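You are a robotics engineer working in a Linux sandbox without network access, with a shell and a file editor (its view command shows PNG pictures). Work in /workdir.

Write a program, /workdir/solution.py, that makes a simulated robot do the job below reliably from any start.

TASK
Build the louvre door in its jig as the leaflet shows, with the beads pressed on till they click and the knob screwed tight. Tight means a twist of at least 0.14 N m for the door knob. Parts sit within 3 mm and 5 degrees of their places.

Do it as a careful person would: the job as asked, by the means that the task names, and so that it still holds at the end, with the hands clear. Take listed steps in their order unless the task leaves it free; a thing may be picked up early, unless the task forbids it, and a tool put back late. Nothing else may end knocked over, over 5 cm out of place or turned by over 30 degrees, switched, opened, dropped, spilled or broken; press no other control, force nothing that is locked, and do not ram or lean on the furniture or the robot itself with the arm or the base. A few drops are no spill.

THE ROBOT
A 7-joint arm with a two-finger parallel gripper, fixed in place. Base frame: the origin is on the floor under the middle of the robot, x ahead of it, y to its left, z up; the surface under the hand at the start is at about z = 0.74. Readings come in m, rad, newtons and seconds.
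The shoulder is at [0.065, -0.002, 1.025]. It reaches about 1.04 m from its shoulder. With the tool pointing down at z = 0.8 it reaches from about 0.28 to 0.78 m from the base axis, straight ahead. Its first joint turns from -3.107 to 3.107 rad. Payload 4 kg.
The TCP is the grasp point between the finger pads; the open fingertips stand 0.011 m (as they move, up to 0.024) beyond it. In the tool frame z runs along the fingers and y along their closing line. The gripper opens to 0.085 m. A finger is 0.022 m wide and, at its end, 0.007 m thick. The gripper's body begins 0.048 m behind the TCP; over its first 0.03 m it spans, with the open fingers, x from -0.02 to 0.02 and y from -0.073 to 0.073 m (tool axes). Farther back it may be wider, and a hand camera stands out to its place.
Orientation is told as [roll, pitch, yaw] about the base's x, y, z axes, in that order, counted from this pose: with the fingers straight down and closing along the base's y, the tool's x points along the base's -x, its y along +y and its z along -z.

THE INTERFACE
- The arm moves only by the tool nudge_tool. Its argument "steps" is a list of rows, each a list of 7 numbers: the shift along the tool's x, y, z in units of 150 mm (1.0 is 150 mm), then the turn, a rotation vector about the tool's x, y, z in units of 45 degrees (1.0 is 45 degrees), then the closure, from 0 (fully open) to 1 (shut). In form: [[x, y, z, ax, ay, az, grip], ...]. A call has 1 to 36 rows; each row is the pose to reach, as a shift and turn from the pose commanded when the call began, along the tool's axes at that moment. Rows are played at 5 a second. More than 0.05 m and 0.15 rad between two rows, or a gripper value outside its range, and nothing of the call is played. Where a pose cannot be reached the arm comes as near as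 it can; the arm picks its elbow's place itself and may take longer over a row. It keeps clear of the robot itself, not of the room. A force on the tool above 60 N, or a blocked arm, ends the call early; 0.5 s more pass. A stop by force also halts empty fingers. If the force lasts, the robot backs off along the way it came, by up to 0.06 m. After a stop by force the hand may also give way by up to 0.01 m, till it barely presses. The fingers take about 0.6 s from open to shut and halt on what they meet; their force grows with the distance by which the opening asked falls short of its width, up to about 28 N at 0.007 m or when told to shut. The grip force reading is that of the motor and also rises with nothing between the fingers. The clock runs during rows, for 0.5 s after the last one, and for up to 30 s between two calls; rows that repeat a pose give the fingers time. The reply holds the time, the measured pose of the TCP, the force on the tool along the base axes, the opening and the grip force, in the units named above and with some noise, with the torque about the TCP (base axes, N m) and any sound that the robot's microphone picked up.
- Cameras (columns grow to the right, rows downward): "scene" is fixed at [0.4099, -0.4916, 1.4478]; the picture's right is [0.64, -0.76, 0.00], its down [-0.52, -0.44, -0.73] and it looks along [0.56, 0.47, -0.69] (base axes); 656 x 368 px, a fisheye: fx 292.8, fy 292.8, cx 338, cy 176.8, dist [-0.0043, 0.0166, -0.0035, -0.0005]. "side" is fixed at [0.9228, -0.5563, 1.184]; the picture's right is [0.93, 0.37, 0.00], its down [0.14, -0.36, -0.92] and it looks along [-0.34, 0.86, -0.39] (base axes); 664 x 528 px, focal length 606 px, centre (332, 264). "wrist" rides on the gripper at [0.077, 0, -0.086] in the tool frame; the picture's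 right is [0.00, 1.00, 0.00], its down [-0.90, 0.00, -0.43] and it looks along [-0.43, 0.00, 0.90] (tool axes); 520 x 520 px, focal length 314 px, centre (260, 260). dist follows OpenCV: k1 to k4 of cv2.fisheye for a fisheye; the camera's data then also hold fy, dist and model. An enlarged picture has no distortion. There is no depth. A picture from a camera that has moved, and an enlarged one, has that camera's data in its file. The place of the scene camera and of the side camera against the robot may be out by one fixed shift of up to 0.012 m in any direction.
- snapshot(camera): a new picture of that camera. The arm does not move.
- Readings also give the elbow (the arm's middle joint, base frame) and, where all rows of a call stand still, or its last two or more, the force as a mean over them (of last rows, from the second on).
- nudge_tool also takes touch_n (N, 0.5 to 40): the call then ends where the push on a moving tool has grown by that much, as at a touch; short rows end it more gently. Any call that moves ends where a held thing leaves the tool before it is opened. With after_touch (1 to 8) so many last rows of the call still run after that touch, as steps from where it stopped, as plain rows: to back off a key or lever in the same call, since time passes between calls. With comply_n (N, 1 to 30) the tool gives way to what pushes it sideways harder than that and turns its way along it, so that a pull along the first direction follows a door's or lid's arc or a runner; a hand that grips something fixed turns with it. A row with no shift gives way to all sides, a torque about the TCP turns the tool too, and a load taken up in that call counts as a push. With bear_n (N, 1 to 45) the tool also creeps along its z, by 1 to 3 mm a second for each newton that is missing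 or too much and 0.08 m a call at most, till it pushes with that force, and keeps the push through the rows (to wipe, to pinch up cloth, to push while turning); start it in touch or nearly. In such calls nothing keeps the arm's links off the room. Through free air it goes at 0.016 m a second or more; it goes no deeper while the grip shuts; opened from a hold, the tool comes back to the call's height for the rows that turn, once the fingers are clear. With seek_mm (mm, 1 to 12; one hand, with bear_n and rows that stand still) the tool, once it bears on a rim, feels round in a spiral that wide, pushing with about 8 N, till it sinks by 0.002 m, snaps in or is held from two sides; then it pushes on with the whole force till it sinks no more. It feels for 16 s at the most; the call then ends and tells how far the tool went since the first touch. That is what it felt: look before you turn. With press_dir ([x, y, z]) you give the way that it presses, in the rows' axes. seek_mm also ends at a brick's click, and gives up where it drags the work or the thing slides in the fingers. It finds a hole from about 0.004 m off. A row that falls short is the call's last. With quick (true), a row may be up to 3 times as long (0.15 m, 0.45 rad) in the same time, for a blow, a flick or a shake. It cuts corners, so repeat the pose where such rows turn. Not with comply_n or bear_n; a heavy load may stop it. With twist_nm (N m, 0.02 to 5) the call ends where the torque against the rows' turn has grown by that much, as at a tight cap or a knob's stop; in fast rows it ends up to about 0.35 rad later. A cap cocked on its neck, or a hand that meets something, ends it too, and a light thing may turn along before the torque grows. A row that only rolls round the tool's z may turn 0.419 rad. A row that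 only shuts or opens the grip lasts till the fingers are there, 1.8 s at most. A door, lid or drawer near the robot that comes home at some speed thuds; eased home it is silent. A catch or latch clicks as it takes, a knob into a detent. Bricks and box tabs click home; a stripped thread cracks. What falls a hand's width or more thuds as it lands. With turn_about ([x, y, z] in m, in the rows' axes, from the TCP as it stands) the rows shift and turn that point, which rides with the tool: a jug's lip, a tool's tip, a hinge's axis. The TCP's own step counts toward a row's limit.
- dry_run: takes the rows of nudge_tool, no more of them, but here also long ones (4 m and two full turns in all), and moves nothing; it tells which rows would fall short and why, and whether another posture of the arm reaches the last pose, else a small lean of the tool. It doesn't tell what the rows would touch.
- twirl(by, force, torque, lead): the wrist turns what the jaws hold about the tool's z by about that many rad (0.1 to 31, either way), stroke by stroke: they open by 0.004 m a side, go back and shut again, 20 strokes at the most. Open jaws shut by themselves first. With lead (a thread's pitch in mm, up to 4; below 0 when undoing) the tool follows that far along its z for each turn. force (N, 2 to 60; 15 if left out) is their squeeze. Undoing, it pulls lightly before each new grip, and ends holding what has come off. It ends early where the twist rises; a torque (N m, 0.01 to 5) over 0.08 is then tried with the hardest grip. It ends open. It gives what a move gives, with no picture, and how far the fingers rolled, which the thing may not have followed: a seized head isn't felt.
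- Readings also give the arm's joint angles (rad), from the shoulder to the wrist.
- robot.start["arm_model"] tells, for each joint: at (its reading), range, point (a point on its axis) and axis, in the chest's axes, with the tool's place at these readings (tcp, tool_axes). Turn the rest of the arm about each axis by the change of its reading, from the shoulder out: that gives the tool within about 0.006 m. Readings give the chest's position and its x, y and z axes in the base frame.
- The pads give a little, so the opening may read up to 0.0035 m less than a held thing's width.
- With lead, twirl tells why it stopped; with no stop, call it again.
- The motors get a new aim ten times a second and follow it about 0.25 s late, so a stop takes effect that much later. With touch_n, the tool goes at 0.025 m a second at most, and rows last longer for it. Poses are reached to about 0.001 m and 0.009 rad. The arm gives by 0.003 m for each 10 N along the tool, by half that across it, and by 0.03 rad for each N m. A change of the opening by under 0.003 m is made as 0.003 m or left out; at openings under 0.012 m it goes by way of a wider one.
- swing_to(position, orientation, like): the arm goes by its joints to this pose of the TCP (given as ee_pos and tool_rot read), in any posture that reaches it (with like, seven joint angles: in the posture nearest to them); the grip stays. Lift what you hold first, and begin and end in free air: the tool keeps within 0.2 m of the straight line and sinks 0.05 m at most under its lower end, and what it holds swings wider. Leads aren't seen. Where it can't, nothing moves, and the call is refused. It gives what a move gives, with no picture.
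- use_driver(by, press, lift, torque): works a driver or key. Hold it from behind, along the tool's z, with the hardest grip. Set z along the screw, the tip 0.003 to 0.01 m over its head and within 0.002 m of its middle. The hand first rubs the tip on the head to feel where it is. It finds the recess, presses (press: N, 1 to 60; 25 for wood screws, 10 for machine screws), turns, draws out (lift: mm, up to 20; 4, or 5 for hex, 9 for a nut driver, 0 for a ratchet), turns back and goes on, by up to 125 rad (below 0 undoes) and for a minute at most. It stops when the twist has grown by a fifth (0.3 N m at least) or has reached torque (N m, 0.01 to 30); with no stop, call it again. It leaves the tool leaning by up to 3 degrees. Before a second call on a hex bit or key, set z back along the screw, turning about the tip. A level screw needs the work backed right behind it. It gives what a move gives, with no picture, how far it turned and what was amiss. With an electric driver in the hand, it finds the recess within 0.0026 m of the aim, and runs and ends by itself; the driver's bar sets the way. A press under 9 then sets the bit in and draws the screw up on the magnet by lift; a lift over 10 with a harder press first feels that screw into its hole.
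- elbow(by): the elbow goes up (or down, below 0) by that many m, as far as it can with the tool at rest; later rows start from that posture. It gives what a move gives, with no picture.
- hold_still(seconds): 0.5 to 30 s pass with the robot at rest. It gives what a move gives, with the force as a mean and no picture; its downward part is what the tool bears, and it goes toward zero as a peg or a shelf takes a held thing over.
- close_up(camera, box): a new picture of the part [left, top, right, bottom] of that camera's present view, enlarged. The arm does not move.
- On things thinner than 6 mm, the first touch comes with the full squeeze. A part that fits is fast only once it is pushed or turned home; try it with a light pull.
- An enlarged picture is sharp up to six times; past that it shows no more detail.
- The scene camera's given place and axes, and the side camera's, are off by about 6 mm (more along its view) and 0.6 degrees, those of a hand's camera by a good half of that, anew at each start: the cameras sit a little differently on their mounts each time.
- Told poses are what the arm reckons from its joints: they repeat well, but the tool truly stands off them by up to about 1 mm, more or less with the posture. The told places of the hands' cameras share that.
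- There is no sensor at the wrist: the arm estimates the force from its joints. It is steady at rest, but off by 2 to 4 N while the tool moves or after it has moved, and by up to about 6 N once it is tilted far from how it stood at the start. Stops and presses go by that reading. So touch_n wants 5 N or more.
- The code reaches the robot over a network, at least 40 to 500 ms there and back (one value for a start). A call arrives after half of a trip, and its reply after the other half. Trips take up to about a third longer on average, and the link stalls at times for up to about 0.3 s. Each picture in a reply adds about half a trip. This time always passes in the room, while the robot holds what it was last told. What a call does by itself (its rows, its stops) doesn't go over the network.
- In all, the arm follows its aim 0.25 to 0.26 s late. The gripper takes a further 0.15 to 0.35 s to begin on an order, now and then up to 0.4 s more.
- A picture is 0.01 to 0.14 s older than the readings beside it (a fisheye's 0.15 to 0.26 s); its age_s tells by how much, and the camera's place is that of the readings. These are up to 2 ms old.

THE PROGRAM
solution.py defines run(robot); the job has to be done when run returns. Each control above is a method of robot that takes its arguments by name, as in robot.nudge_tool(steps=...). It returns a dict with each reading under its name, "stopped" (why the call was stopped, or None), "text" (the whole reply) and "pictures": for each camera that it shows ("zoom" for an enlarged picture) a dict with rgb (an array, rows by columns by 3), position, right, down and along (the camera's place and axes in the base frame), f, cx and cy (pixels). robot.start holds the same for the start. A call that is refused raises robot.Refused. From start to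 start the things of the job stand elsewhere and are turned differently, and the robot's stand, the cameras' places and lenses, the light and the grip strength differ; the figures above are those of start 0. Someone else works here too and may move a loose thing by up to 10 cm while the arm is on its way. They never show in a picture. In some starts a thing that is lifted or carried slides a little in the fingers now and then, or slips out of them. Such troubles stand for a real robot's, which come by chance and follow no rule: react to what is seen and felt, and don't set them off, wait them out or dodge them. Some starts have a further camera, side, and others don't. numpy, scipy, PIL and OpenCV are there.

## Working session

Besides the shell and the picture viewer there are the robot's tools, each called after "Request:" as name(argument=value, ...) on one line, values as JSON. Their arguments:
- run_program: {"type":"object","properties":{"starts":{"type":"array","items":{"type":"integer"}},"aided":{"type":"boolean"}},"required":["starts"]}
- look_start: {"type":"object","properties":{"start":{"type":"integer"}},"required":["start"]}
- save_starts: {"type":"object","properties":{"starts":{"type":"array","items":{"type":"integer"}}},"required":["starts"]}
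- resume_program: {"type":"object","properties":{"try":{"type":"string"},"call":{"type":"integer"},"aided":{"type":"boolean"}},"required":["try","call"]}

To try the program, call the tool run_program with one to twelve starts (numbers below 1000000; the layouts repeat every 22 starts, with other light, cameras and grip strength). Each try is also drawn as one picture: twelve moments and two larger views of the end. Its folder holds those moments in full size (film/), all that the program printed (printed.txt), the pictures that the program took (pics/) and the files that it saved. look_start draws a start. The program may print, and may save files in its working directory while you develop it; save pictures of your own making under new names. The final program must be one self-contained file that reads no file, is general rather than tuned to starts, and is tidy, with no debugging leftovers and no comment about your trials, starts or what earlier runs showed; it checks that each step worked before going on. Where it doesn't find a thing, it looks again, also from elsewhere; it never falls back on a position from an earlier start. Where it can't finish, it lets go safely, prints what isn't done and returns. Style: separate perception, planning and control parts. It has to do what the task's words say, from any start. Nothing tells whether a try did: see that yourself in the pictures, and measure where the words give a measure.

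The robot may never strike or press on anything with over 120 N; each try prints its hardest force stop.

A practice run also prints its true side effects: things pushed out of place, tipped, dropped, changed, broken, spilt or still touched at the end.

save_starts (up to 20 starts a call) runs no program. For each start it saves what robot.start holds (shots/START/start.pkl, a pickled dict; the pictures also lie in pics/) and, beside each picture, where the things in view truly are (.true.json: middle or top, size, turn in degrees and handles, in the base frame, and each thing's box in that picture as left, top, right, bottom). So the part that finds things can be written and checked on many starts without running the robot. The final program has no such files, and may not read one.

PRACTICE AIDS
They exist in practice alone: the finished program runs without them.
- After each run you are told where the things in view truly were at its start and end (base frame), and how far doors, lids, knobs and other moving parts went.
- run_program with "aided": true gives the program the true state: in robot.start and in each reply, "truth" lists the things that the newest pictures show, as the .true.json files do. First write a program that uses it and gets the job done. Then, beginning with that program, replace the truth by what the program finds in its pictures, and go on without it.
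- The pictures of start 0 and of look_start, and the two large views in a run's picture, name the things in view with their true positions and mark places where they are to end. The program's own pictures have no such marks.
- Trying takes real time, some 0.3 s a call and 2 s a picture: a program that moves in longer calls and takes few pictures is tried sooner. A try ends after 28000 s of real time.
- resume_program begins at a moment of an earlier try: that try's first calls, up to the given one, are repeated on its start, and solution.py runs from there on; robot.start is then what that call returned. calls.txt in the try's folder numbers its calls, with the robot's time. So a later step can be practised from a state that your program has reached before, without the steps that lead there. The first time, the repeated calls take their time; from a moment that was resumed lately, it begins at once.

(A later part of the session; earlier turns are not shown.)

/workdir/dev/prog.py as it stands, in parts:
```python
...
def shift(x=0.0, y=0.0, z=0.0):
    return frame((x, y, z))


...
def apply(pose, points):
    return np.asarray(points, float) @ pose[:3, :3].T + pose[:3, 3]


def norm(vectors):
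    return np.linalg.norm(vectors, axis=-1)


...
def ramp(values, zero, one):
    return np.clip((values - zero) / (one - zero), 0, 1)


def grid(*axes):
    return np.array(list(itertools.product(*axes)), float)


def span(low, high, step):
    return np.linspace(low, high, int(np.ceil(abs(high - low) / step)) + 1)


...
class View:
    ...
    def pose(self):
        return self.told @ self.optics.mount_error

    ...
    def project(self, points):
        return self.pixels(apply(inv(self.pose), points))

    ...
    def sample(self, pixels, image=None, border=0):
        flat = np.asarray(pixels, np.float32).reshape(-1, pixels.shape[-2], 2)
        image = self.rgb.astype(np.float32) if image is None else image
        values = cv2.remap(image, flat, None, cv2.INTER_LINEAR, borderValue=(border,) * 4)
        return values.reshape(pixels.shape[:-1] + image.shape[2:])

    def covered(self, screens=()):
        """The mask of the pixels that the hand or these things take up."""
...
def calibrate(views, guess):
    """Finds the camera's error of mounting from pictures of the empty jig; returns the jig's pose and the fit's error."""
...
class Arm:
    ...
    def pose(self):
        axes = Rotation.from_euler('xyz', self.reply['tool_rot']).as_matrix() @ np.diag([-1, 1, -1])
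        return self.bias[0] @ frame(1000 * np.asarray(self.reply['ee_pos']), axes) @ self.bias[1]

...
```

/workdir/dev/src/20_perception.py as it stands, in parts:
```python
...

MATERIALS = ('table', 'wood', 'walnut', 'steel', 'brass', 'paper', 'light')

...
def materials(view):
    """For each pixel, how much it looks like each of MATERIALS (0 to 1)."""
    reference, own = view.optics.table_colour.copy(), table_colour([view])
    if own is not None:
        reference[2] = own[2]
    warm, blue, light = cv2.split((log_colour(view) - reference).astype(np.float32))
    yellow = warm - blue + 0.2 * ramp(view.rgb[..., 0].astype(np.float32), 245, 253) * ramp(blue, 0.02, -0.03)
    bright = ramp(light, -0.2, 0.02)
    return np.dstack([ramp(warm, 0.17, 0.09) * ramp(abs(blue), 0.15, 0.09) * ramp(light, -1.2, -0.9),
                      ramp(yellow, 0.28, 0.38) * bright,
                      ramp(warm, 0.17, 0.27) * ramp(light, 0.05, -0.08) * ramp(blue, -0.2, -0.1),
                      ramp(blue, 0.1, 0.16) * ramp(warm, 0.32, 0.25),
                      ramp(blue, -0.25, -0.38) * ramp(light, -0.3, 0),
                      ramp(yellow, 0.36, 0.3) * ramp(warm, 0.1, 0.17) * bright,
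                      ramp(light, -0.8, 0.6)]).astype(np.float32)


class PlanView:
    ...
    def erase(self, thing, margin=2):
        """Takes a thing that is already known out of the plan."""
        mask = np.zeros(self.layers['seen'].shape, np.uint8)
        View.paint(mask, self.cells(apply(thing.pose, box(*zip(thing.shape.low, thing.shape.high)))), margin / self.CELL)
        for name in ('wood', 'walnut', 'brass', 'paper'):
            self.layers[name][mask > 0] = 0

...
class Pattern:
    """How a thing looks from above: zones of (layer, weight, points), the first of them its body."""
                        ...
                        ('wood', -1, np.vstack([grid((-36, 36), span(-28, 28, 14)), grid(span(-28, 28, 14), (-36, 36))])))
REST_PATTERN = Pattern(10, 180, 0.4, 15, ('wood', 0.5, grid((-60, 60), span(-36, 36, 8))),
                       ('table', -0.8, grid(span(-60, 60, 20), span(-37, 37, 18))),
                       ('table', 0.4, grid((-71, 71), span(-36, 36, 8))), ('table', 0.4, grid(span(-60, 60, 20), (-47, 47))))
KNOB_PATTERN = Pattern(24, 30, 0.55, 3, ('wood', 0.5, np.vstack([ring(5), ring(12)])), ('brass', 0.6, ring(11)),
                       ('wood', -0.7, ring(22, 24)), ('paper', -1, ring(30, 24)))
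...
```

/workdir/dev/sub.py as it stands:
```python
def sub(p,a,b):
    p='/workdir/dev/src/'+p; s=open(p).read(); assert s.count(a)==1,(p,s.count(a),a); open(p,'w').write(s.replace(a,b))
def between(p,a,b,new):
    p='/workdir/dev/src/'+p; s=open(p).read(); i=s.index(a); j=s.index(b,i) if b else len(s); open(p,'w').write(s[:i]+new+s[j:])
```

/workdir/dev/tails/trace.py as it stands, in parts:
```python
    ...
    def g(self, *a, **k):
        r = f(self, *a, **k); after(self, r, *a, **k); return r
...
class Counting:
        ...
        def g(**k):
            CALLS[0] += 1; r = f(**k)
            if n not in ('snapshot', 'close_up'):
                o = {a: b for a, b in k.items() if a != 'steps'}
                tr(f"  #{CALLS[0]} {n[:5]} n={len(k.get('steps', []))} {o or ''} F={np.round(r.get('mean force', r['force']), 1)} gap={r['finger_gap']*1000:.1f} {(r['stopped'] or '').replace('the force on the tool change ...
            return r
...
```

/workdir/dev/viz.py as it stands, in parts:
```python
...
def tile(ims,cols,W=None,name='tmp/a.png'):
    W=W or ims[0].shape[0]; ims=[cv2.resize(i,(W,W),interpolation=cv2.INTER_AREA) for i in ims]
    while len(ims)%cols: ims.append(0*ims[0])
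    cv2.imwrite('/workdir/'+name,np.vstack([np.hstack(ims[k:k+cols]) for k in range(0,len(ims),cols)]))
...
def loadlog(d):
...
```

```bash
cd /workdir && cat dev/src/40_control.py dev/src/50_lookout.py dev/src/52_handler.py
```

```text
# ======================================================================================
# Control
# ======================================================================================

class Arm:
    """Moves the tool to poses in the base frame, as the hand camera tells that frame."""

    def __init__(self, robot):
        self.robot, self.reply = robot, robot.start
        self.optics = Optics()
        self.bias = (np.eye(4), np.eye(4))      # before and after a reading, to make it the camera's account
        self.aim = self.pose                    # the pose last commanded
        self.closure = 1 - min(self.gap / FULL_GAP, 1)
        self.held = None                        # the part in the hand, with its pose in the tool frame

    @property
    def pose(self):
        axes = Rotation.from_euler('xyz', self.reply['tool_rot']).as_matrix() @ np.diag([-1, 1, -1])
        return self.bias[0] @ frame(1000 * np.asarray(self.reply['ee_pos']), axes) @ self.bias[1]

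    @property
    def gap(self):
        return 1000 * self.reply['finger_gap']

    @property
    def force(self):
        return np.asarray(self.reply.get('mean force', self.reply['force']), float)

    @property
    def twist(self):
        return np.degrees(self.reply['joint angles'][6])

    def rows(self, poses):
        return [[*map(float, difference(self.aim, pose) / (150, 150, 150, 45, 45, 45)), float(self.closure)]
                for pose in poses]

    def play(self, poses, rest=1, **options):
        """Goes through the poses; False where the robot has stopped before the last of them."""
        poses = list(poses) + [poses[-1]] * rest
        while poses:
            count = 1
            while count < min(36, len(poses)) and norm(difference(self.aim, poses[count])[3:]) < 130:
                count += 1
            self.reply = self.robot.nudge_tool(steps=self.rows(poses[:count]), **options)
            if self.reply['stopped'] or 'out of reach' in self.reply['text']:
                self.aim = self.stopping_place([self.aim] + poses[:count])
                return False
            self.aim, poses = poses[count - 1], poses[count:]
        return True

    def stopping_place(self, poses):
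        """The pose that stays commanded after a call through these poses has been cut short."""
        row = re.search(r'row (\d+)', self.reply['stopped'] or '')
        if not row or "row's line" not in self.reply['stopped']:
            return self.pose
        end = min(int(row[1]), len(poses) - 1)
        while end > 1 and steps_between(poses[end - 1], poses[end], 0.1, 0.1) < 1:
            end -= 1
        step, gone = difference(poses[end - 1], poses[end]), difference(poses[end - 1], self.pose)
        return poses[end - 1] @ offset(step * (gone[:3] @ step[:3]) / max(step[:3] @ step[:3], 0.01))

    def line(self, goal, step=20.0, rest=1, **options):
        return self.play(straight(self.aim, goal, step), rest, **options)

    def touch(self, *goals, force=7.0, step=3.0):
        """Goes slowly through these poses; True where it has met something on the way."""
        legs = zip((self.aim, *goals), goals)
        return not self.play([pose for a, b in legs for pose in straight(a, b, step, 1.5)], touch_n=force)

    def travel(self, world, goal, ignore=()):
        """Goes to a pose by a clear way."""
        body = hand_points(self.gap)
        if self.held:
            body = np.vstack([body, apply(self.held.pose, self.held.shape.skin())])
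        if not self.play(world.route(self.aim, self.twist, goal, body, ignore), rest=2):
            raise Setback('the arm was stopped on its way')
        self.arrive(goal)

    def arrive(self, goal):
        """In free air, makes good what the tool's pose differs from the one thought to be commanded."""
        for _ in range(3):
            if steps_between(self.aim, self.pose, 1.1, 0.6) < 1:
                self.aim = self.aim @ offset(difference(self.aim, self.pose) / 4)
                return
            self.aim = self.pose
            if norm(self.force) > 15 or not self.line(goal, 5, rest=2):
                break
        if steps_between(self.aim, self.pose, 3, 1.5) > 1 or steps_between(self.aim, goal, 1, 1) > 1:
            raise Setback('the arm has not got there')

    def withdraw(self, goal):
        """Goes straight out of a contact, to a pose in free air."""
        self.line(goal, 12, rest=2)
        self.arrive(goal)

    def set_gap(self, gap):
        self.closure = float(np.clip(1 - gap / FULL_GAP, 0, 1))
        self.play([self.aim], rest=3)

    def look(self):
        view = View(self.robot.snapshot(camera='wrist')['pictures']['wrist'], self.gap, self.optics)
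        before, after = shift(*view.hand[:3, 3] - self.pose[:3, 3]), turn(*difference(self.pose, view.hand)[3:])
        self.bias, self.aim = (before @ self.bias[0], self.bias[1] @ after), before @ self.aim @ after
        return view

    def close_up(self, view, points, margin=12.0):
        """An enlarged picture of these points; `view` is a whole picture from the present pose."""
        points = np.atleast_2d(points)
        pixels, size = view.project(points), view.rgb.shape[0]
        half = np.clip(np.ptp(pixels, axis=0).max() / 2 + margin * view.scale(points).max(), size / 12, size / 2)
        middle = np.clip((pixels.min(0) + pixels.max(0)) / 2, half, size - half)
        corner, side = np.floor(middle - half).astype(int), int(2 * half)
        reply = self.robot.close_up(camera='wrist', box=[int(v) for v in (*corner, *(corner + side))])
        return View(reply['pictures']['zoom'], self.gap, self.optics)
# ======================================================================================
# The job: looking
# ======================================================================================

LYING = (6, 6, 0.03, 0.005, 0.005, 3)   # how far a first guess may be off, for a thing that lies flat
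PATTERNS = {KNOB_STILE: STILE_PATTERN, PLAIN_STILE: STILE_PATTERN, RAIL: RAIL_PATTERN, BEAD: BEAD_PATTERN,
            KNOB: KNOB_PATTERN, RACK: RACK_PATTERN, BLOCK: BLOCK_PATTERN, REST: REST_PATTERN}


class Lookout:
    """Moves the camera about and keeps the world up to date."""

    def __init__(self, arm, world):
        self.arm, self.world = arm, world

    def look_from(self, pose):
        self.arm.travel(self.world, pose)
        return self.arm.look()

    def look_at(self, target, distance, yaw=None, **options):
        yaw = heading(target - SHOULDER) if yaw is None else yaw
        return self.look_from(self.world.viewpoint(target, distance, yaw, self.arm.gap, **options))

    def survey(self, phase=0):
        """Pictures of the whole table, from an inner and an outer ring about the robot."""
        first, views, azimuths = np.clip(polar(self.arm.aim)[0] + phase, -90, 90), [], []
        for way in (np.arange(first, 125, 30), np.arange(first - 30, -125, -30)):
            for azimuth in way:
                views.append(self.look_from(from_polar([azimuth, 410, 1150, 0, -10, 0])))
                if shows_table(views[-1]):
                    azimuths.append(azimuth)
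                elif azimuths:
                    break
        for azimuth in sorted(azimuths):
            views.append(self.look_from(from_polar([azimuth, 600, 1130, 0, -33, 0])))
        return views

    def find_the_kit(self):
        """Finds the table, the jig, the holders and the parts."""
        world, views = self.world, self.survey()
        self.arm.optics.table_colour = table_colour(views)
        world.table = table_outline(views)
        for pose in search(views, LEAFLET_PATTERN, 1, world.table):
            world.add(LEAFLET, pose)
        jig = search(views, JIG_PATTERN, 1, world.table, world.things)[0] @ shift(z=BOARD)
        if jig[:3, 1] @ (jig[:3, 3] - SHOULDER) < 0:
            jig = jig @ turn(z=180)
        jig = self.gauge(jig)
        world.add(JIG, jig)
        world.add(FENCES, jig)
        for shape, count in ((RACK, 1), (PLAIN_STILE, 2), (RAIL, 2), (BEAD, 2), (BLOCK, 1), (REST, 1), (KNOB, 1)):
            for pose in search(views, PATTERNS[shape], count, world.table, world.things):
                world.add(shape, pose @ shift(z=12 if shape is BEAD else 0))
        for y in RACK_Y:
            world.add(SLAT, world.all(RACK)[0].pose @ shift(0, y, 15))
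        for x, y in PEG_HOLES:
            world.add(PEG, world.all(BLOCK)[0].pose @ shift(x, y, 6))
        world.clutter = clutter(views, world.table, world.things)
        return jig

    def gauge(self, jig):
        """Calibrates the camera on the empty jig; returns the jig's exact pose."""
        yaw = heading(jig[:3, 1])
        views = [self.look_at(apply(jig, (x, y, 10)), distance, yaw + more, lean=lean, slant=slant)
                 for x, y, distance, more, lean, slant in ((0, 70, 330, 0, 22, 10), (-158, 100, 160, 90, 0, 10),
                                                           (0, 0, 330, 90, 0, 20), (0, 0, 400, 0, 0, 8),
                                                           (158, -100, 150, 0, 0, 10), (0, 0, 330, -90, 0, 20))]
        jig, error = calibrate(views, jig)
        if error > 0.6:
            raise Setback('the jig cannot be made out')
        return jig

    def locate(self, thing):
        """Looks at a loose part or a holder from near by and corrects its pose."""
        world = self.world
        others = [other for other in world.things if other is not thing and not (thing.shape is BLOCK and other.shape is PEG)]
        size = max(thing.shape.high[0], 80)
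        for distance, aside in ((2.4 * size, 0), (400, 0), (2.4 * size, 60), (400, -60)):
            yaw = heading(thing.position - SHOULDER) + aside
            views = [self.look_at(thing.position, distance, yaw, slant=12)]
            found = search(views, PATTERNS[thing.shape], 2, world.table, others, near=thing.position, radius=300)
            if found:
                pose = min(found, key=lambda pose: norm(pose[:3, 3] - thing.position))
                freedom = LYING
                if thing.shape is BEAD:
                    across = yaw + wrap(heading(pose[:3, 0]) + 90 - yaw, 180)
                    views = [self.look_at(pose[:3, 3], 240, across, slant=slant, tilt=tilt)
                             for slant, tilt in ((22, 0), (-4, -18))]
                    freedom = (4, 4, 0.02, 0.05, 0.01, 2)
                fit = best_fit(views, ways_to_lie(thing.shape, pose), freedom, screens=world.all(LEAFLET))
                thing.pose = fit.pose
                if fit.support() > 0.55 and (not fit.shape.spots or fit.support(NOTCH, SPOT) > 0.6):
                    thing.shape = fit.shape
                    return
        raise Setback(f'the {thing.shape.name} is not to be seen')

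    def locate_pegs(self):
        """Takes a close look at the peg block, and sets the pegs in its holes."""
        block = self.world.all(BLOCK)[0]
        self.locate(block)
        for peg in self.world.all(PEG):
            holes = [block.pose @ shift(x, y, 6) for x, y in PEG_HOLES]
            peg.pose = min(holes, key=lambda hole: norm(hole[:3, 3] - peg.position))
# ======================================================================================
# The job: taking, carrying and leaving parts
# ======================================================================================

IN_HAND = (3, 0.3, 2, 0.4, 3, 0.3)      # how far a part may sit off its planned place in the hand
EDGE_ON = (3, 0.3, 1, 0.1, 0.01, 0.3)   # the same for a slat, whose pitch the camera cannot see


class Handler:
    """Takes parts up, brings them somewhere and lets go of them."""

    def __init__(self, arm, world, lookout):
        self.arm, self.world, self.lookout = arm, world, lookout
        self.taken = None

    @property
    def part_pose(self):
        return self.arm.pose @ self.arm.held.pose

    def tool_for(self, part_pose):
        return part_pose @ inv(self.arm.held.pose)

    def fetch(self, thing, goals):
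        """Takes a part so that it can be set at one of these poses, and returns that one."""
        for _ in range(3):
            grip, goal = choose_grip(self.world, thing, goals) if upright(thing) else (None, None)
            if grip:
                self.take(thing, grip)
                return goal
            grip, _ = choose_grip(self.world, thing)
            if not grip or thing.shape in (SLAT, PEG):
                break
            spot = choose_spot(self.world, thing, grip)
            self.take(thing, grip)
            self.leave(spot)
            self.lookout.locate(thing)
        raise Setback(f'no way to take the {thing.shape.name}')

    def last_look(self, thing):
        """Checks from just over a part that it still lies as it did, and corrects its pose."""
        views, freedom, above = [self.arm.look()], (3, 3, 0.2, 0.05, 0.05, 1.5), -np.inf
        if thing.shape in (PEG, KNOB):
            views.append(self.arm.close_up(views[0], apply(thing.pose, np.vstack(thing.shape.solids))))
            freedom = (2, 2, 0.05, 0.05, 0.05, 0.001)
        if thing.shape is PEG:
            freedom, above = (1, 1, 0.05, 1.5, 1.5, 0.001), 15
        fit = Fit(views, thing.shape, thing.pose, freedom, reach=3, screens=self.world.all(LEAFLET), above=above)
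        if fit.support() < 0.45:
            raise Setback(f'the {thing.shape.name} is no longer where it was')
        thing.pose = fit.pose

    def take(self, thing, grip):
        arm, shape = self.arm, thing.shape
        arm.set_gap(grip.opening)
        arm.travel(self.world, thing.pose @ grip.pose @ shift(z=-BACK_OFF))
        self.last_look(thing)
        tool = thing.pose @ grip.pose
        if arm.touch(tool @ shift(z=20 - BACK_OFF), tool, force=9, step=5):
            arm.withdraw(tool @ shift(z=-BACK_OFF))
            raise Setback(f'something is in the way at the {shape.name}')
        arm.set_gap(0)
        if not -4 < arm.gap - grip.width < 3:
            arm.set_gap(grip.opening)
            arm.withdraw(tool @ shift(z=-BACK_OFF))
            raise Setback(f'the fingers have missed the {shape.name}')
        self.world.things.remove(thing)
        self.taken = thing
        arm.held = Thing(shape, grip.grasp)
        arm.line(shift(z=HOLDS[shape].lift) @ arm.aim, 8)

    def hover(self, part_pose, *marks):
        """Brings the part to a pose and checks its place in the hand; returns pictures, with close-ups of the marks."""
        arm = self.arm
        arm.travel(self.world, self.tool_for(part_pose))
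        views = [arm.look()]
        views += [arm.close_up(views[0], points) for points in marks]
        pivot = inv(arm.held.pose)[:3, 3] - (0, 0, 12)
        freedom = EDGE_ON if arm.held.shape is SLAT else IN_HAND
        fit = Fit(views, arm.held.shape, views[0].hand @ arm.held.pose, freedom, reach=3, pivot=pivot)
        arm.held.pose = inv(views[0].hand) @ fit.pose
        return views

    def let_go(self, play=12, rise=BACK_OFF):
        arm, thing = self.arm, self.taken
        thing.pose, arm.held = self.part_pose, None
        self.world.things.append(thing)
        arm.set_gap(arm.gap + play)
        arm.withdraw(arm.aim @ shift(z=-rise))
        return thing

    def leave(self, spot):
        """Sets the part down."""
        self.arm.travel(self.world, self.tool_for(shift(z=25) @ spot))
        self.arm.touch(self.tool_for(shift(z=-35) @ spot), force=6)
        return self.let_go(18)

    def press(self, pose, over, force, beyond=25):
        """Presses with the shut fingertips along this tool pose's z, from `over` it; returns how far short they end."""
        arm, pose = self.arm, pose @ shift(z=-fingertip(0))
        arm.set_gap(0)
        arm.touch(pose @ shift(z=-over), pose @ shift(z=beyond), force=force)
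        short = -difference(pose, arm.pose)[2]
        arm.withdraw(pose @ shift(z=-25))
        return short
```

```bash
cd /workdir && cat dev/src/54_builder.py; for f in dev/tails/*; do echo "### $f"; cat $f; done; cat dev/build.py dev/tr.sh dev/viz.py tmp/det4.py
```

```text
# ======================================================================================
# The job: the leaflet's steps
# ======================================================================================

def both_ways(pose):
    return [pose, pose @ turn(z=180)]


class Builder:
    """Builds the door step by step."""

    def __init__(self, robot):
        self.arm, self.world = Arm(robot), World()
        self.lookout = Lookout(self.arm, self.world)
        self.handler = Handler(self.arm, self.world, self.lookout)
        self.jig = None
        self.fitted = {}

    def loose(self, *shapes):
        return [thing for thing in self.world.all(*shapes) if thing not in self.fitted.values()]

    def lower(self, *part_poses, **options):
        """Moves the held part slowly through these poses; True where it has met something."""
        return self.arm.touch(*map(self.handler.tool_for, part_poses), **options)

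    def height_over(self, goal):
        return difference(goal, self.handler.part_pose)[2]

    def stile(self):
        thing = min(self.loose(KNOB_STILE, PLAIN_STILE), key=lambda thing: norm(thing.position - self.jig[:3, 3]))
        self.lookout.locate(thing)
        side = -1 if thing.shape is KNOB_STILE else 1
        goal = self.handler.fetch(thing, [self.jig @ shift(y=side * STILE_Y)])
        self.handler.hover(goal @ shift(z=22))
        self.lower(goal @ shift(z=16), goal @ shift(z=5), goal @ shift(0, side * 1.0, 4.5), goal @ shift(0, side * 1.0, -7), force=12)
        if self.height_over(goal) > 1.8:
            raise Setback('the stile does not go down')
        self.fitted[thing.shape.name] = self.handler.let_go()
        self.confirm(thing)

    def end_first(self, entry, half, end):
        """Lets a bar into a gap that it only just fits: one end goes in and up to its wall, then the other."""
        tilt = turn(y=end * np.degrees(3.2 / half))
        return self.lower(entry @ shift(-end * 1.5, 0, 7) @ tilt, entry @ shift(-end * 1.5, 0, 0) @ tilt,
                          entry @ shift(end * 1.3, 0, 0) @ tilt, entry @ shift(end * 1.3, 0, -3.2), force=14, step=1.5)

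    def rail(self, side):
        thing = min(self.loose(RAIL), key=lambda thing: norm(thing.position - SHOULDER))
        self.lookout.locate(thing)
        goal = self.handler.fetch(thing, both_ways(self.jig @ shift(side * RAIL_X) @ turn(z=90)))
        self.handler.hover(goal @ shift(z=38))
        outward = shift(*self.jig[:3, 0] * side * 1.2)
        self.end_first(outward @ goal @ shift(z=15), 66, 1)
        self.lower(outward @ goal @ shift(z=9), goal @ shift(z=5), goal @ shift(z=-8), force=14)
        if self.height_over(goal) > 1.8:
            raise Setback('the rail does not go down')
        self.fitted['rail', side] = self.handler.let_go()
        self.confirm(thing)

    def sight(self, views, thing):
        """Corrects the pose of a part of the door by these pictures."""
        screens = [other for other in self.fitted.values() if other is not thing and other.shape is not SLAT]
        if self.arm.held:
            screens.append(Thing(self.arm.held.shape, self.handler.part_pose))
        screens = [other for other in screens if other.position[2] + other.shape.high[2] > thing.position[2] + 35]
        fit = Fit(views, thing.shape, thing.pose, (1, 1, 0.02, 0.003, 0.003, 0.3), reach=2.5, screens=screens)
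        thing.pose = fit.pose
        return fit

    def fingertips_at(self, point):
        return shift(*point) @ frame(axes=self.arm.aim[:3, :3])

    def peg(self, x, y):
        if len(self.loose(PEG)) == 4:
            self.lookout.locate_pegs()
        thing = min(self.loose(PEG), key=lambda thing: norm(thing.position - SHOULDER))
        rail = self.fitted['rail', x]
        place = self.jig @ shift(x * RAIL_X, y * STILE_Y)
        goal = self.handler.fetch(thing, [place @ turn(z=yaw) for yaw in ALL_ROUND])
        for dx, dy in ((0, 0), (0, 0), *ring(1.2, 6)):
            self.sight(self.handler.hover(goal @ shift(z=44), apply(goal, [(0, 0, 30), (0, 0, 55)])), rail)
            goal[:3, 3] = min(apply(rail.pose, [(-STILE_Y, 0, 0), (STILE_Y, 0, 0)]), key=lambda hole: norm(hole - place[:3, 3]))
            self.lower(goal @ shift(dx, dy, 38), goal @ shift(dx, dy, 3), force=12, step=2)
            if self.height_over(goal) < 25:
                break
            self.arm.withdraw(self.handler.tool_for(goal @ shift(z=44)))
        else:
            raise Setback('the peg does not go in')
        thing = self.fitted['peg', x, y] = self.handler.let_go(rise=self.height_over(goal) + 20)
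        thing.pose = goal
        if self.handler.press(self.fingertips_at(apply(goal, (0, 0, 42))), 25, 35) > 2:
            raise Setback('the peg does not go home')

    def slat(self, index):
        thing = min(self.loose(SLAT), key=lambda thing: norm(thing.position - self.jig[:3, 3]))
        slot = self.jig @ shift(SLOT_X[index], 0, 30) @ turn(y=45) @ turn(z=90)
        out = 14 if index < 8 else 26
        mouth = self.handler.fetch(thing, both_ways(slot @ shift(z=out - SLOT_DEPTH))) @ shift(z=SLOT_DEPTH - out)
        camera_side = np.sign(inv(self.arm.held.pose)[0, 0])
        self.handler.hover(mouth @ shift(-16 * camera_side, 0, 22))
        self.end_first(mouth @ shift(z=2), 73.5, 1)
        self.lower(mouth @ shift(z=out - SLOT_DEPTH), force=10)
        thing = self.fitted['slat', index] = self.handler.let_go(6)
        thing.pose = mouth @ shift(z=-SLOT_DEPTH)
        self.confirm(thing)
        if self.push_slat(thing) > 2.5:
            raise Setback('the slat does not go home')

    def push_slat(self, thing):
        """Pushes a slat down its slots with the shut fingers; returns by how much it still stands out."""
        arm, top = self.arm, thing.pose @ shift(z=30)
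        axes = frame(axes=Rotation.from_rotvec(-25 * self.jig[:3, 1], degrees=True).as_matrix() @ arm.aim[:3, :3])
        far, near, home = (shift(*apply(top, (0, 0, back)) + (0, 0, 1)) @ axes @ shift(z=-fingertip(0)) for back in (45, 28, 0.5))
        arm.set_gap(0)
        arm.line(far)
        arm.touch(near, home, force=10, step=5)
        short = (arm.pose[:3, 3] - home[:3, 3]) @ top[:3, 2]
        arm.withdraw(far)
        return short

    def confirm(self, thing):
        Fit([self.arm.look()], thing.shape, thing.pose, (1, 1, 0.3, 0.1, 0.1, 0.3), reach=2.5)

    def bead(self, name):
        stile, thing = self.fitted[name], min(self.loose(BEAD), key=lambda thing: norm(thing.position - SHOULDER))
        side = 1 if stile.shape is KNOB_STILE else -1
        self.lookout.locate(thing)
        seat = shift(0, side * PIN_Y, 30)
        goal = self.handler.fetch(thing, both_ways(stile.pose @ seat))
        seat = inv(stile.pose) @ goal
        self.sight(self.handler.hover(shift(*-24 * side * stile.pose[:3, 1]) @ goal @ shift(z=32)), stile)
        goal = stile.pose @ seat
        self.arm.line(self.handler.tool_for(goal @ shift(z=30)))
        self.lower(goal @ shift(z=12), goal @ shift(z=-8), force=10, step=1.5)
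        self.arm.look()
        if self.height_over(goal) > 5:
            self.arm.play([self.arm.aim], bear_n=12, seek_mm=3)
            self.arm.look()
        thing = self.fitted['bead', name] = self.handler.let_go()
        thing.pose = goal
        self.confirm(thing)
        for x in (-PIN_X, PIN_X):
            self.arm.set_gap(0)
            self.arm.line(self.fingertips_at(apply(goal, (x, 0, 36))) @ shift(z=-fingertip(0)))
            print('bead', self.handler.press(self.fingertips_at(apply(goal, (x, 0, 8))), 15, 40))
        self.confirm(thing)

    def knob(self):
        stile, thing = self.fitted['knob stile'], self.loose(KNOB)[0]
        self.lookout.locate(thing)
        goal = self.handler.fetch(thing, [stile.pose @ shift(0, STUD_Y, 30) @ turn(z=yaw) for yaw in ALL_ROUND])
        self.handler.hover(goal @ shift(z=35), apply(goal, [(0, 0, 0), (0, 0, 60)]))
        self.lower(goal @ shift(z=20), goal @ shift(z=-5), force=7, step=2)
        for _ in range(3):
            self.arm.reply = self.arm.robot.twirl(by=31, force=25, torque=0.2, lead=1)
            print(self.arm.reply['text'][-200:], difference(goal, self.handler.part_pose))
            self.arm.look()
            if self.arm.reply['stopped']:
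                break
        self.arm.aim = self.arm.pose
        self.handler.let_go(25)
### dev/tails/cal0.py
def run(robot):
    a=Arm(robot); w=World(); V=[]
    def go(T):
        if not a.play(w.route(a.aim,a.twist,T,hand_points(a.gap)),rest=2): print('short',a.reply['text'].splitlines()[-1])
    az0=polar(a.aim)[0]
    for ring,(r,z,t) in enumerate(((410,1150,-10),(600,1130,-33))):
        for az in (-60,-30,0,30,60,90)[::1-2*ring]:
            go(from_polar([az,r,z,0,t,0])); V.append(a.look())
    a.optics.table_colour=table_colour(V); w.table=table_outline(V)
    J=search(V,JIG_PATTERN,1,w.table)[0]@shift(z=BOARD)
    if J[:3,1]@(J[:3,3]-SHOULDER)<0: J=J@turn(z=180)
    w.add(JIG,J); w.add(LEAFLET,search(V,LEAFLET_PATTERN,1,w.table)[0]); print(six(J),six(w.things[1].pose))
    yaw=heading(J[:3,1]); groups=[]
    S=np.array([s[0] for s in JIG.spots])
    for tgt,D,dy,lean,sl in (((0,0,10),400,0,0,8),((0,0,10),330,90,0,20),((0,0,10),330,-90,0,20),((0,0,10),330,0,25,10),((158,-100,10),150,0,0,10),((-158,-100,10),150,0,0,10),((-158,100,10),160,90,0,10),((158,100,10),160,-90,0,10),((158,100,10),170,0,25,25),((-158,-100,10),170,-120,0,25)):
        go(w.viewpoint(apply(J,tgt),D,yaw+dy,a.gap,lean,sl)); v=a.look(); g=[v.index]
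        for sx,sy in grid((-1,1),(-1,1)):
            P=apply(J,S[(S[:,0]*sx>0)&(S[:,1]*sy>0)])
            if (v.sample(v.project(P)[None],v.hidden,1)==0).any(): g.append(a.close_up(v,P,20).index)
        groups.append(g)
    Z=[]
    for x,y in ((0,0),(-100,50),(100,-50)):
        go(J@shift(x,y,60)@turn(z=90)@DOWNWARD); a.set_gap(0); a.line(J@shift(x,y,35)@turn(z=90)@DOWNWARD); a.touch(J@shift(x,y,15)@turn(z=90)@DOWNWARD); v=a.look()
        print('touch',a.pose[:3,3],v.hand[:3,3]); a.line(a.aim@shift(z=-40))
    dump(dict(J=J,groups=groups))
### dev/tails/log.py
import pickle, time
np.set_printoptions(precision=2, suppress=True, linewidth=170)
LOG = []
_init = View.__init__
def _view_init(self, picture, gap, optics):
    _init(self, picture, gap, optics)
    self.index = len(LOG)
    LOG.append(dict({k: v for k, v in picture.items() if k != 'rgb'}, gap=gap / 1000, png=cv2.imencode('.png', self.rgb)[1]))
View.__init__ = _view_init
def six(T): return difference(np.eye(4), T)
def dump(extra=None): pickle.dump((LOG, extra), open('log.pkl', 'wb'))
### dev/tails/small.py
def run(robot):
    a=Arm(robot); w=World()
    T=from_polar([-15,400,900,0,0,80]); a.travel(w,T); out=[]
    def rec(tag): out.append(f"{tag} t={a.reply['clock']:.1f} cmd={difference(T,a.aim).round(2)} got={difference(T,a.pose).round(2)}")
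    rec('arrive')
    for k in range(5): a.play([a.aim],rest=0); rec('hold')
    for k in range(2): a.reply=robot.hold_still(seconds=2); rec('still')
    for six_ in ((.3,0,0,0,0,0),(0,.3,0,0,0,0),(0,0,0,0,0,.12)):
        for s in (1,)*6+(-1,)*6: a.play([a.aim@offset(s*np.array(six_))],rest=1); rec('step')
    for k in range(6):
        a.line(T@offset([0,0,-15,0,0,0]),10); a.line(T,3); rec('fromabove')
    for k in range(6):
        a.line(T@offset([4,4,-15,1,1,1.5]),10); a.line(T,3); rec('fromside')
    open('out.txt','w').write('\n'.join(out))
### dev/tails/survey0.py
import numpy as np, pickle, cv2
from scipy.spatial.transform import Rotation
def frame(p=(0,0,0),R=np.eye(3)):
    T=np.eye(4); T[:3,:3]=R; T[:3,3]=p; return T
def turn(ax,d): return frame(R=Rotation.from_euler(ax,d,degrees=True).as_matrix())
inv=np.linalg.inv
S=np.array([60.,0,1025]); OUT=np.diag([1.,-1,-1])
def polar(T):
    d=T[:3,3]-S; az=np.degrees(np.arctan2(d[1],d[0])); R=turn('z',-az)[:3,:3]@T[:3,:3]
    ax=np.cross([0,0,-1],R[:,2]); s=np.linalg.norm(ax); sw=ax/max(s,1e-9)*np.arctan2(s,-R[2,2])
    Z=Rotation.from_rotvec(-sw).as_matrix()@R@OUT
    return np.array([az,np.hypot(d[0],d[1]),T[2,3],*np.degrees(sw[:2]),np.degrees(np.arctan2(Z[1,0],Z[0,0]))])
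def unpolar(c):
    return frame((S[0],S[1],0))@turn('z',c[0])@frame((c[1],0,c[2]),Rotation.from_rotvec([c[3],c[4],0],degrees=True).as_matrix())@turn('z',c[5])@frame(R=OUT)
class Arm:
    def __init__(s,r): s.r=r; s.reply=r.start; s.aim=s.pose(); s.g=0.
    def pose(s): return frame(np.array(s.reply['ee_pos'])*1000,Rotation.from_euler('xyz',s.reply['tool_rot']).as_matrix()@np.diag([-1.,1,-1]))
    def travel(s,c1):
        c0=polar(s.aim); j7=np.degrees(s.reply['joint angles'][6]); c0[5]+=360*round((j7-c0[5])/360)
        P=[unpolar(c0+(c1-c0)*t) for t in np.linspace(0,1,11)]
        L=sum(max(np.linalg.norm(a[:3,3]-b[:3,3])/45,Rotation.from_matrix(a[:3,:3].T@b[:3,:3]).magnitude()/0.12) for a,b in zip(P,P[1:]))
        n=int(L)+2; P=[unpolar(c0+(c1-c0)*k/n) for k in range(1,n+1)]+[unpolar(c1)]*2
        for k in range(0,len(P),16):
            rows=[]
            for T in P[k:k+16]:
                D=inv(s.aim)@T; rows.append([*map(float,D[:3,3]/150),*map(float,Rotation.from_matrix(D[:3,:3]).as_rotvec()/(np.pi/4)),s.g])
            s.reply=s.r.nudge_tool(steps=rows); s.aim=P[k:k+16][-1]
            if s.reply['stopped'] or 'out of reach' in s.reply['text']: print('!!',s.reply['text'].splitlines()[-1]); s.aim=s.pose(); break
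def run(robot):
    a=Arm(robot); c=polar(a.aim); az0=c[0]; out=[]
    a.travel(np.array([az0,400,1120,0,0,0.]))
    print(a.reply['joint angles']); a.reply=robot.elbow(by=0.3); print(a.reply['joint angles'],a.reply['text'].splitlines()[-1])
    azs=[-70,-42,-14,14,42,70,98] 
    for ring,(r,z,t) in enumerate(((400,1150,0),(640,1130,-30))):
        for az in (azs if ring==0 else azs[::-1]):
            a.travel(np.array([az,r,z,0,t,0.])); p=robot.snapshot(camera='wrist')['pictures']['wrist']
            out.append(dict(p,ee=a.pose(),gap=a.reply['finger_gap'],q=a.reply['joint angles']))
            print(az,r,np.round(a.pose()[:3,3]-a.aim[:3,3],1),a.reply['joint angles'],a.reply['clock'])
    pickle.dump(out,open('survey.pkl','wb'))
### dev/tails/t1.py
def run(robot):
    b = B[0] = Builder(Counting(robot)); first = 0
    try:
        if RESUME: first = restore(RESUME)
        else: b.jig = b.lookout.find_the_kit()
        steps = [(b.stile,), (b.stile,), (b.rail, -1), (b.rail, 1), (b.peg, -1, -1), (b.peg, -1, 1), (b.peg, 1, -1), (b.peg, 1, 1)] + [(b.slat, k) for k in range(9)] + [(b.bead, 'plain stile'), (b.bead, 'knob stile'), (b.knob,)]
        for k, (f, *a) in list(enumerate(steps))[first:]:
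            checkpoint(k)
            for _ in range(3):
                try:
                    tr(f'== {k} {f.__name__} {a}'); f(*a); break
                except Setback as e:
                    tr(f'!! {e}'); print(e)
                    if b.arm.held: raise
        b.lookout.look_at(b.jig[:3, 3], 300)
    except Exception as e:
        import traceback; print(traceback.format_exc()[-400:])
    save()
### dev/tails/trace.py
def _wrap(cls, name, after):
    f = getattr(cls, name)
    def g(self, *a, **k):
        r = f(self, *a, **k); after(self, r, *a, **k); return r
    setattr(cls, name, g)
TR = []
CALLS = [0]
class Counting:
    def __init__(s, r): s.r = r; s.start = r.start; s.Refused = r.Refused
    def __getattr__(s, n):
        f = getattr(s.r, n)
        def g(**k):
            CALLS[0] += 1; r = f(**k)
            if n not in ('snapshot', 'close_up'):
                o = {a: b for a, b in k.items() if a != 'steps'}
                tr(f"  #{CALLS[0]} {n[:5]} n={len(k.get('steps', []))} {o or ''} F={np.round(r.get('mean force', r['force']), 1)} gap={r['finger_gap']*1000:.1f} {(r['stopped'] or '').replace('the force on the tool changed by as much as was asked; the commanded pose now lies on the row', 'TOUCH').replace('s line, as far along as the tool got', '')} {' / '.join(l for l in r['text'].splitlines() if l.split(':')[0] not in r)[:260]}")
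            return r
        return g
def tr(s): TR.append(s)
B = [None]
def rel(T): return difference(B[0].jig, T) if B[0] is not None and B[0].jig is not None else six(T)
def _played(self, r, poses, *a, **k):
    TR[-1] += f" | err={difference(poses[-1], self.pose).round(1)}" + (f" part={apply(inv(B[0].jig), (self.pose @ self.held.pose)[:3, 3]).round(1)}" if self.held else '')
_wrap(Arm, 'play', _played)
_wrap(Arm, 'look', lambda s, r: tr(f"  view {r.index} q={np.round(s.reply['joint angles'], 1)}"))
FITS = []
def _fitted(s, r, views, shape, guess, *a, **k):
    FITS.append((len(TR), [v.index for v in views], shape.name, guess, s.pose, [(t.shape.name, t.pose) for t in k.get('screens', ())]))
    if shape is not JIG: tr(f"  fit{len(FITS)-1} {shape.name} v{[v.index for v in views]} d={difference(guess, s.pose)} sup={s.support():.2f}/{s.support(NOTCH, SPOT):.2f} n={s.weights.sum():.0f}")
_wrap(Fit, '__init__', _fitted)
def save(extra=None):
    b = B[0]; open('trace.txt', 'w').write('\n'.join(TR) + '\n')
    dump(dict(colour=b.arm.optics.table_colour, mount=b.arm.optics.mount_error, J=b.jig, fits=FITS, things=[(t.shape.name, t.pose) for t in b.world.things]))
RESUME = None
CKPT = []
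def checkpoint(step):
    b = B[0]; a = b.arm; T = b.world.things
    CKPT.append(pickle.loads(pickle.dumps(dict(step=step, calls=CALLS[0], things=[(t.shape.name, t.pose) for t in T], fitted={k: T.index(t) for k, t in b.fitted.items() if t in T},
        arm=(a.aim, a.bias, a.closure), optics=vars(a.optics), jig=b.jig, table=b.world.table, clutter=b.world.clutter))))
    pickle.dump(CKPT, open('ckpt.pkl', 'wb'))
def restore(c):
    b = B[0]; a = b.arm; S = {s.name: s for s in globals().values() if isinstance(s, Shape)}
    for n, p in c['things']: b.world.add(S[n], p)
    b.fitted = {k: b.world.things[i] for k, i in c['fitted'].items()}
    a.aim, a.bias, a.closure = c['arm']; vars(a.optics).update(c['optics']); b.jig, b.world.table, b.world.clutter = c['jig'], c['table'], c['clutter']; CALLS[0] = c['calls']
    return c['step']
import sys,glob,pickle,base64,zlib
src=''.join(open(f).read().rstrip('\n')+'\n\n\n' for f in sorted(glob.glob('/workdir/dev/src/*.py')))
src=src.rstrip('\n')+'\n'
open('/workdir/dev/prog.py','w').write(src)
for t in sys.argv[1:]:
    if t.startswith('resume:'):
        _,run,step=t.split(':'); C=pickle.load(open(f'/workdir/runs/{run}/ckpt.pkl','rb'))
        c=[c for c in C if c['step']==int(step)][0]; print('resume at call',c['calls'])
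        src+=f"\nimport base64,zlib\nRESUME=pickle.loads(zlib.decompress(base64.b64decode({base64.b64encode(zlib.compress(pickle.dumps(c)))!r})))\n"
    else: src+='\n\n'+open(f'/workdir/dev/tails/{t}.py').read()
open('/workdir/solution.py','w').write(src)
compile(src,'solution.py','exec'); print('built',len(src.splitlines()),'lines')
#!/bin/bash
# usage: tr.sh run pattern-from [lines] [width]
sed -n "/$2/,\$p" /workdir/runs/$1/trace.txt | grep -v '^  view' | sed -E 's/ +/ /g; s/\[ /[/g; s/ \]/]/g; s/-0\. /0 /g; s/([0-9])\. /\1 /g; s/([0-9])\.\]/\1]/g; s/nudge //; s/stopped in row/row/; s/\{.touch_n.: ([0-9]+)\}/T\1/' | cut -c1-${4:-230} | head -${3:-60}
import sys,pickle,time; sys.path.insert(0,'/workdir/dev')
from prog import *
np.set_printoptions(precision=2,suppress=True,linewidth=200)
def draw(fit,k=2,idx=None):
    out=[]
    for e in fit.edges:
        im=cv2.resize(e.view.rgb[...,::-1],None,fx=k,fy=k,interpolation=cv2.INTER_CUBIC)
        im[cv2.resize(e.covered,None,fx=k,fy=k,interpolation=cv2.INTER_NEAREST)>0,0]=90
        px=e.view.project(apply(fit.pose,e.points)); ag=e.agreement(fit.pose)
        for p,a in zip(px,ag): cv2.circle(im,tuple((((p+.5)*k-.5)*16).astype(int)),14,(255,255,0) if a>.5 else (0,0,255),-1,cv2.LINE_AA,4)
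        out.append(im)
    return out
def tile(ims,cols,W=None,name='tmp/a.png'):
    W=W or ims[0].shape[0]; ims=[cv2.resize(i,(W,W),interpolation=cv2.INTER_AREA) for i in ims]
    while len(ims)%cols: ims.append(0*ims[0])
    cv2.imwrite('/workdir/'+name,np.vstack([np.hstack(ims[k:k+cols]) for k in range(0,len(ims),cols)]))
def six(T): return difference(np.eye(4),T)
def loadlog(d):
    L,extra=pickle.load(open(f'/workdir/runs/{d}/log.pkl','rb')); o=Optics()
    class Lazy:
        def __len__(s): return len(L)
        def __getitem__(s,k):
            if isinstance(k,slice): return [s[i] for i in range(len(L))[k]]
            p=L[k]; return View(dict(p,rgb=cv2.imdecode(p['png'],1)),p['gap']*1000,o)
    V=Lazy(); V.optics=o; V.raw=L
    if isinstance(extra,dict) and 'colour' in extra: o.table_colour=extra['colour']; o.mount_error=extra['mount']
    else: o.table_colour=table_colour(V[:12])
    return V,extra
import prog as _p
SHAPES={s.name:s for s in vars(_p).values() if isinstance(s,Shape)}
def overlay(v,shape,pose,k=2,screens=()):
    """model edges at a pose, coloured by agreement"""
    e=Edges(v,shape,pose,v.covered(screens)).measure(.5)
    class F: edges=[e]
    F.pose=pose
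    return draw(F,k)[0]
def showfits(d,ids,cols=3,W=620,crop=None):
    V,X=loadlog(d); ims=[]
    for i in ids:
        _,vs,name,guess,pose,scr=X['fits'][i]
        for j in vs:
            im=overlay(V[j],SHAPES[name],pose,2,[Thing(SHAPES[n],p) for n,p in scr])
            if crop: x,y,s=crop; im=im[2*y:2*(y+s),2*x:2*(x+s)].copy()
            cv2.putText(im,f'fit{i} v{j} {name}',(5,25),0,.8,(0,255,255),2); ims.append(im)
    tile(ims,cols,W)
def showviews(d,ids,cols=3,W=520):
    V,X=loadlog(d); ims=[]
    for j in ids:
        im=V[j].rgb[...,::-1].copy(); cv2.putText(im,f'v{j}',(5,20),0,.6,(0,255,255),2); ims.append(im)
    tile(ims,cols,W)
def world_of(X):
    w=World()
    for n,p in X['things']: w.add(SHAPES[n],p)
    return w
import sys; sys.path.insert(0,'dev')
from viz import *
import prog
for d in sys.argv[1:]:
    V,X=loadlog(d); J=X['J']
    if 'groups' in X: G=X['groups']; J,err=calibrate([V[g[0]] for g in G],X['J']); S=V[:12]
    else: S=V[:min(f[1][0] for f in X['fits'])]
    tb=table_outline(S); known=[Thing(JIG,J)]; print(d,len(S))
    for n,c,sh in (('LEAFLET',1,LEAFLET),('RACK',1,RACK),('STILE',2,PLAIN_STILE),('RAIL',2,RAIL),('BEAD',2,BEAD),('BLOCK',1,BLOCK),('REST',1,REST),('KNOB',1,KNOB)):
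        t=time.time(); F=search(S,getattr(prog,n+'_PATTERN'),c+1,tb,known); print(' ',n,[six(inv(J)@p)[[0,1,5]].round(1).tolist() for p in F],round(time.time()-t,1))
        known+=[Thing(sh,p) for p in F[:c]]
```

```bash
cd /workdir && ls runs | tr '\n' ' '; cat > tmp/rest1.py <<'E'
import sys; sys.path.insert(0,'dev')
from viz import *
ims=[]
for d in sys.argv[1:]:
    V,X=loadlog(d); J=X['J']
    if 'groups' in X: G=X['groups']; J,err=calibrate([V[g[0]] for g in G],X['J']); S=V[:12]
    else: S=V[:min(f[1][0] for f in X['fits'])]
    # plan in rgb about rest
    C=J@shift(345,47,-2)
    xs,ys=np.meshgrid(np.arange(-160,160,.8),np.arange(160,-160,-.8))
    P=apply(C,np.dstack([xs,ys,0*xs]))
    best=np.zeros(xs.shape); im=np.zeros(xs.shape+(3,))
    for v in S:
        px=v.project(P); eye=v.pose[:3,3]; st=(eye[2]-P[...,2])/norm(P-eye); w=(v.sample(px,v.covered(),1)==0)*st**12
        im+=w[...,None]*v.sample(px); best+=w
    ims.append((im/np.maximum(best,1e-9)[...,None]).astype(np.uint8)[...,::-1].copy())
tile(ims,4,400)
E
python3 tmp/rest1.py 018_start0 018_start1 018_start7 009_start4 009_start7 009_start15 009_start18
```

```text
003_start0 004_start0 005_start1 006_start1 007_start1 008_start0 008_start1 009_start15 009_start18 009_start4 009_start7 010_start1 011_start1 012_start1 013_start1 014_start1 015_start1 016_start1 017_start1 018_start0 018_start1 018_start7 
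```

View /workdir/tmp/a.png

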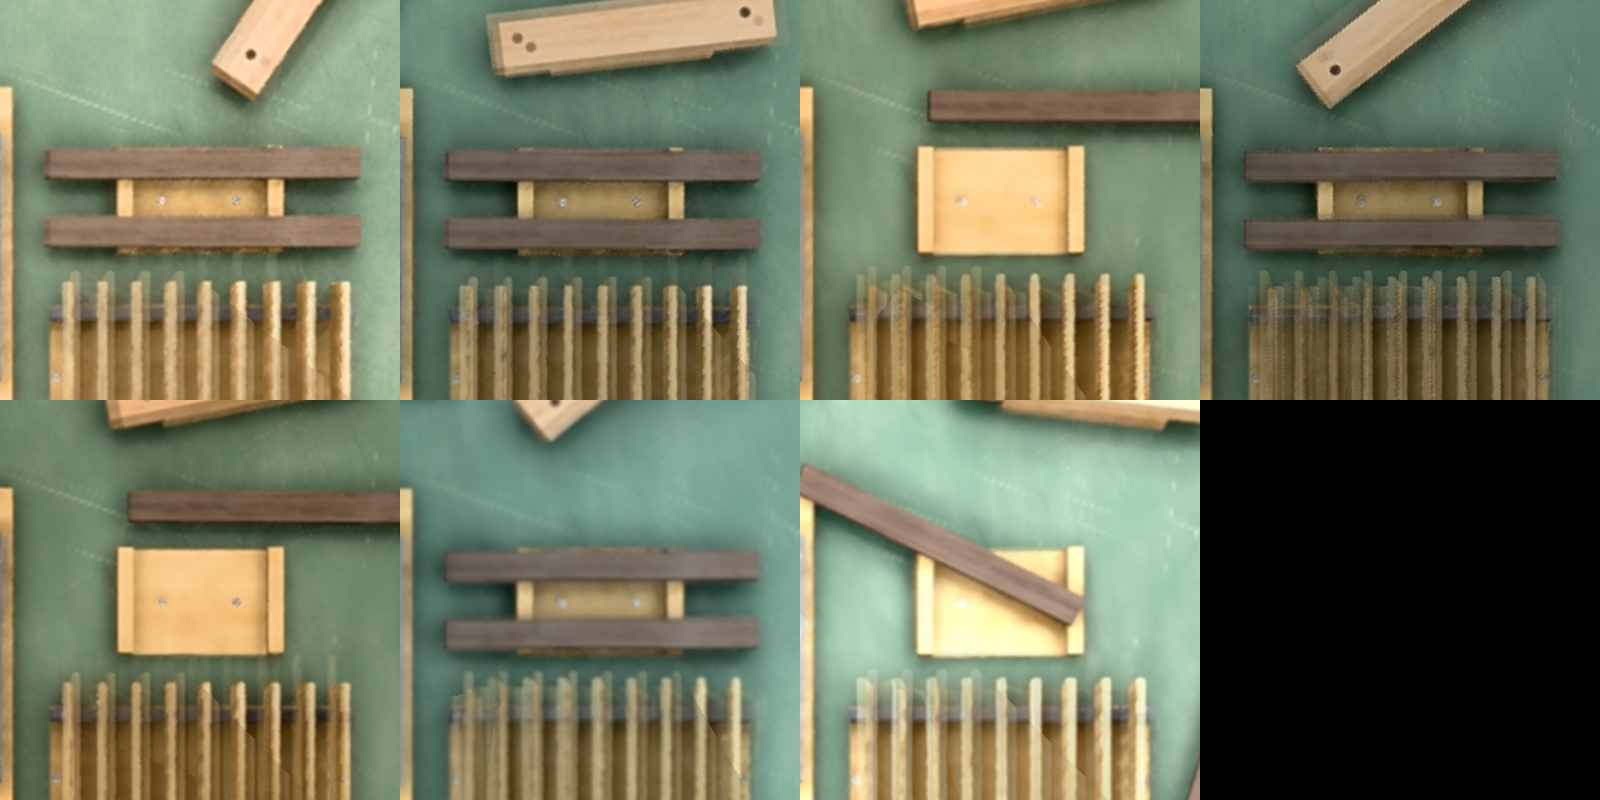

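```bash
cd /workdir && grep -n "'light'" dev/src/*.py; python3 - <<'E'
import sys; sys.path.insert(0,'dev')
from sub import *
f='dev/src/20_perception.py'
sub(f,"'paper', 'light')","'paper', 'pine')")
sub(f,"                      ramp(light, -0.8, 0.6)])","                      ramp(blue, -0.15, -0.25) * ramp(warm, 0.1, 0.2)])")
sub(f,"for name in ('wood', 'walnut', 'brass', 'paper'):","for name in ('wood', 'walnut', 'brass', 'paper', 'pine'):")
between(f,"REST_PATTERN =","KNOB_PATTERN =","""REST_PATTERN = Pattern(10, 180, 0.35, 15, ('pine', 0.5, grid(span(-60, 60, 15), span(-36, 36, 8))),
                       ('pine', 0.5, grid((-61, 61), span(-36, 36, 8))), ('pine', -1, grid((-70, 70), span(-36, 36, 8))),
                       ('table', -0.8, grid(span(-60, 60, 20), span(-37, 37, 18))),
                       ('table', 0.4, grid(span(-60, 60, 20), (-47, 47))))
""")
E
sed -n '/^REST_PATTERN/,/^LEAFLET/p' dev/src/20_perception.py; python3 dev/build.py log trace t1; python3 tmp/det4.py 018_start0 018_start1 018_start7 009_start4 009_start7 009_start15 009_start18 | grep -E "start|REST"
```

```text
dev/src/20_perception.py:71:MATERIALS = ('table', 'wood', 'walnut', 'steel', 'brass', 'paper', 'light')
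REST_PATTERN = Pattern(10, 180, 0.4, 15, ('wood', 0.5, grid((-60, 60), span(-36, 36, 8))),
                       ('table', -0.8, grid(span(-60, 60, 20), span(-37, 37, 18))),
                       ('table', 0.4, grid((-71, 71), span(-36, 36, 8))), ('table', 0.4, grid(span(-60, 60, 20), (-47, 47))))
KNOB_PATTERN = Pattern(24, 30, 0.55, 3, ('wood', 0.5, np.vstack([ring(5), ring(12)])), ('brass', 0.6, ring(11)),
                       ('wood', -0.7, ring(22, 24)), ('paper', -1, ring(30, 24)))
LEAFLET_PATTERN = Pattern(0, 360, 0.55, 3, ('paper', 0.8, grid(span(-200, 200, 16), [5])),
built 1486 lines
018_start0 9
  REST [[345.2, 45.8, -179.8], [409.5, 46.6, -178.8]] 0.8
018_start1 12
  REST [[345.7, 44.5, -179.9], [411.7, 46.5, -177.9]] 0.5
018_start7 10
  REST [[344.7, 46.8, -179.9], [346.1, 94.9, 178.1]] 0.8
009_start4 12
  REST [[286.4, 45.6, 179.1], [406.4, 44.7, -179.9]] 0.5
009_start7 12
  REST [[345.3, 46.1, -179.9], [345.3, 95.6, 179.1]] 1.0
009_start15 12
  REST [[348.9, 45.7, -179.8], [281.9, 45.6, -179.8]] 0.7
009_start18 12
  REST [[344.3, 44.2, -177.8], [469.9, 222.5, 176.1]] 1.2Traceback (most recent call last):
  File "<stdin>", line 4, in <module>
  File "/workdir/dev/sub.py", line 2, in sub
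    p='/workdir/dev/src/'+p; s=open(p).read(); assert s.count(a)==1,(p,s.count(a),a); open(p,'w').write(s.replace(a,b))
                               ~~~~^^^
FileNotFoundError: [Errno 2] No such file or directory: '/workdir/dev/src/dev/src/20_perception.py'
```

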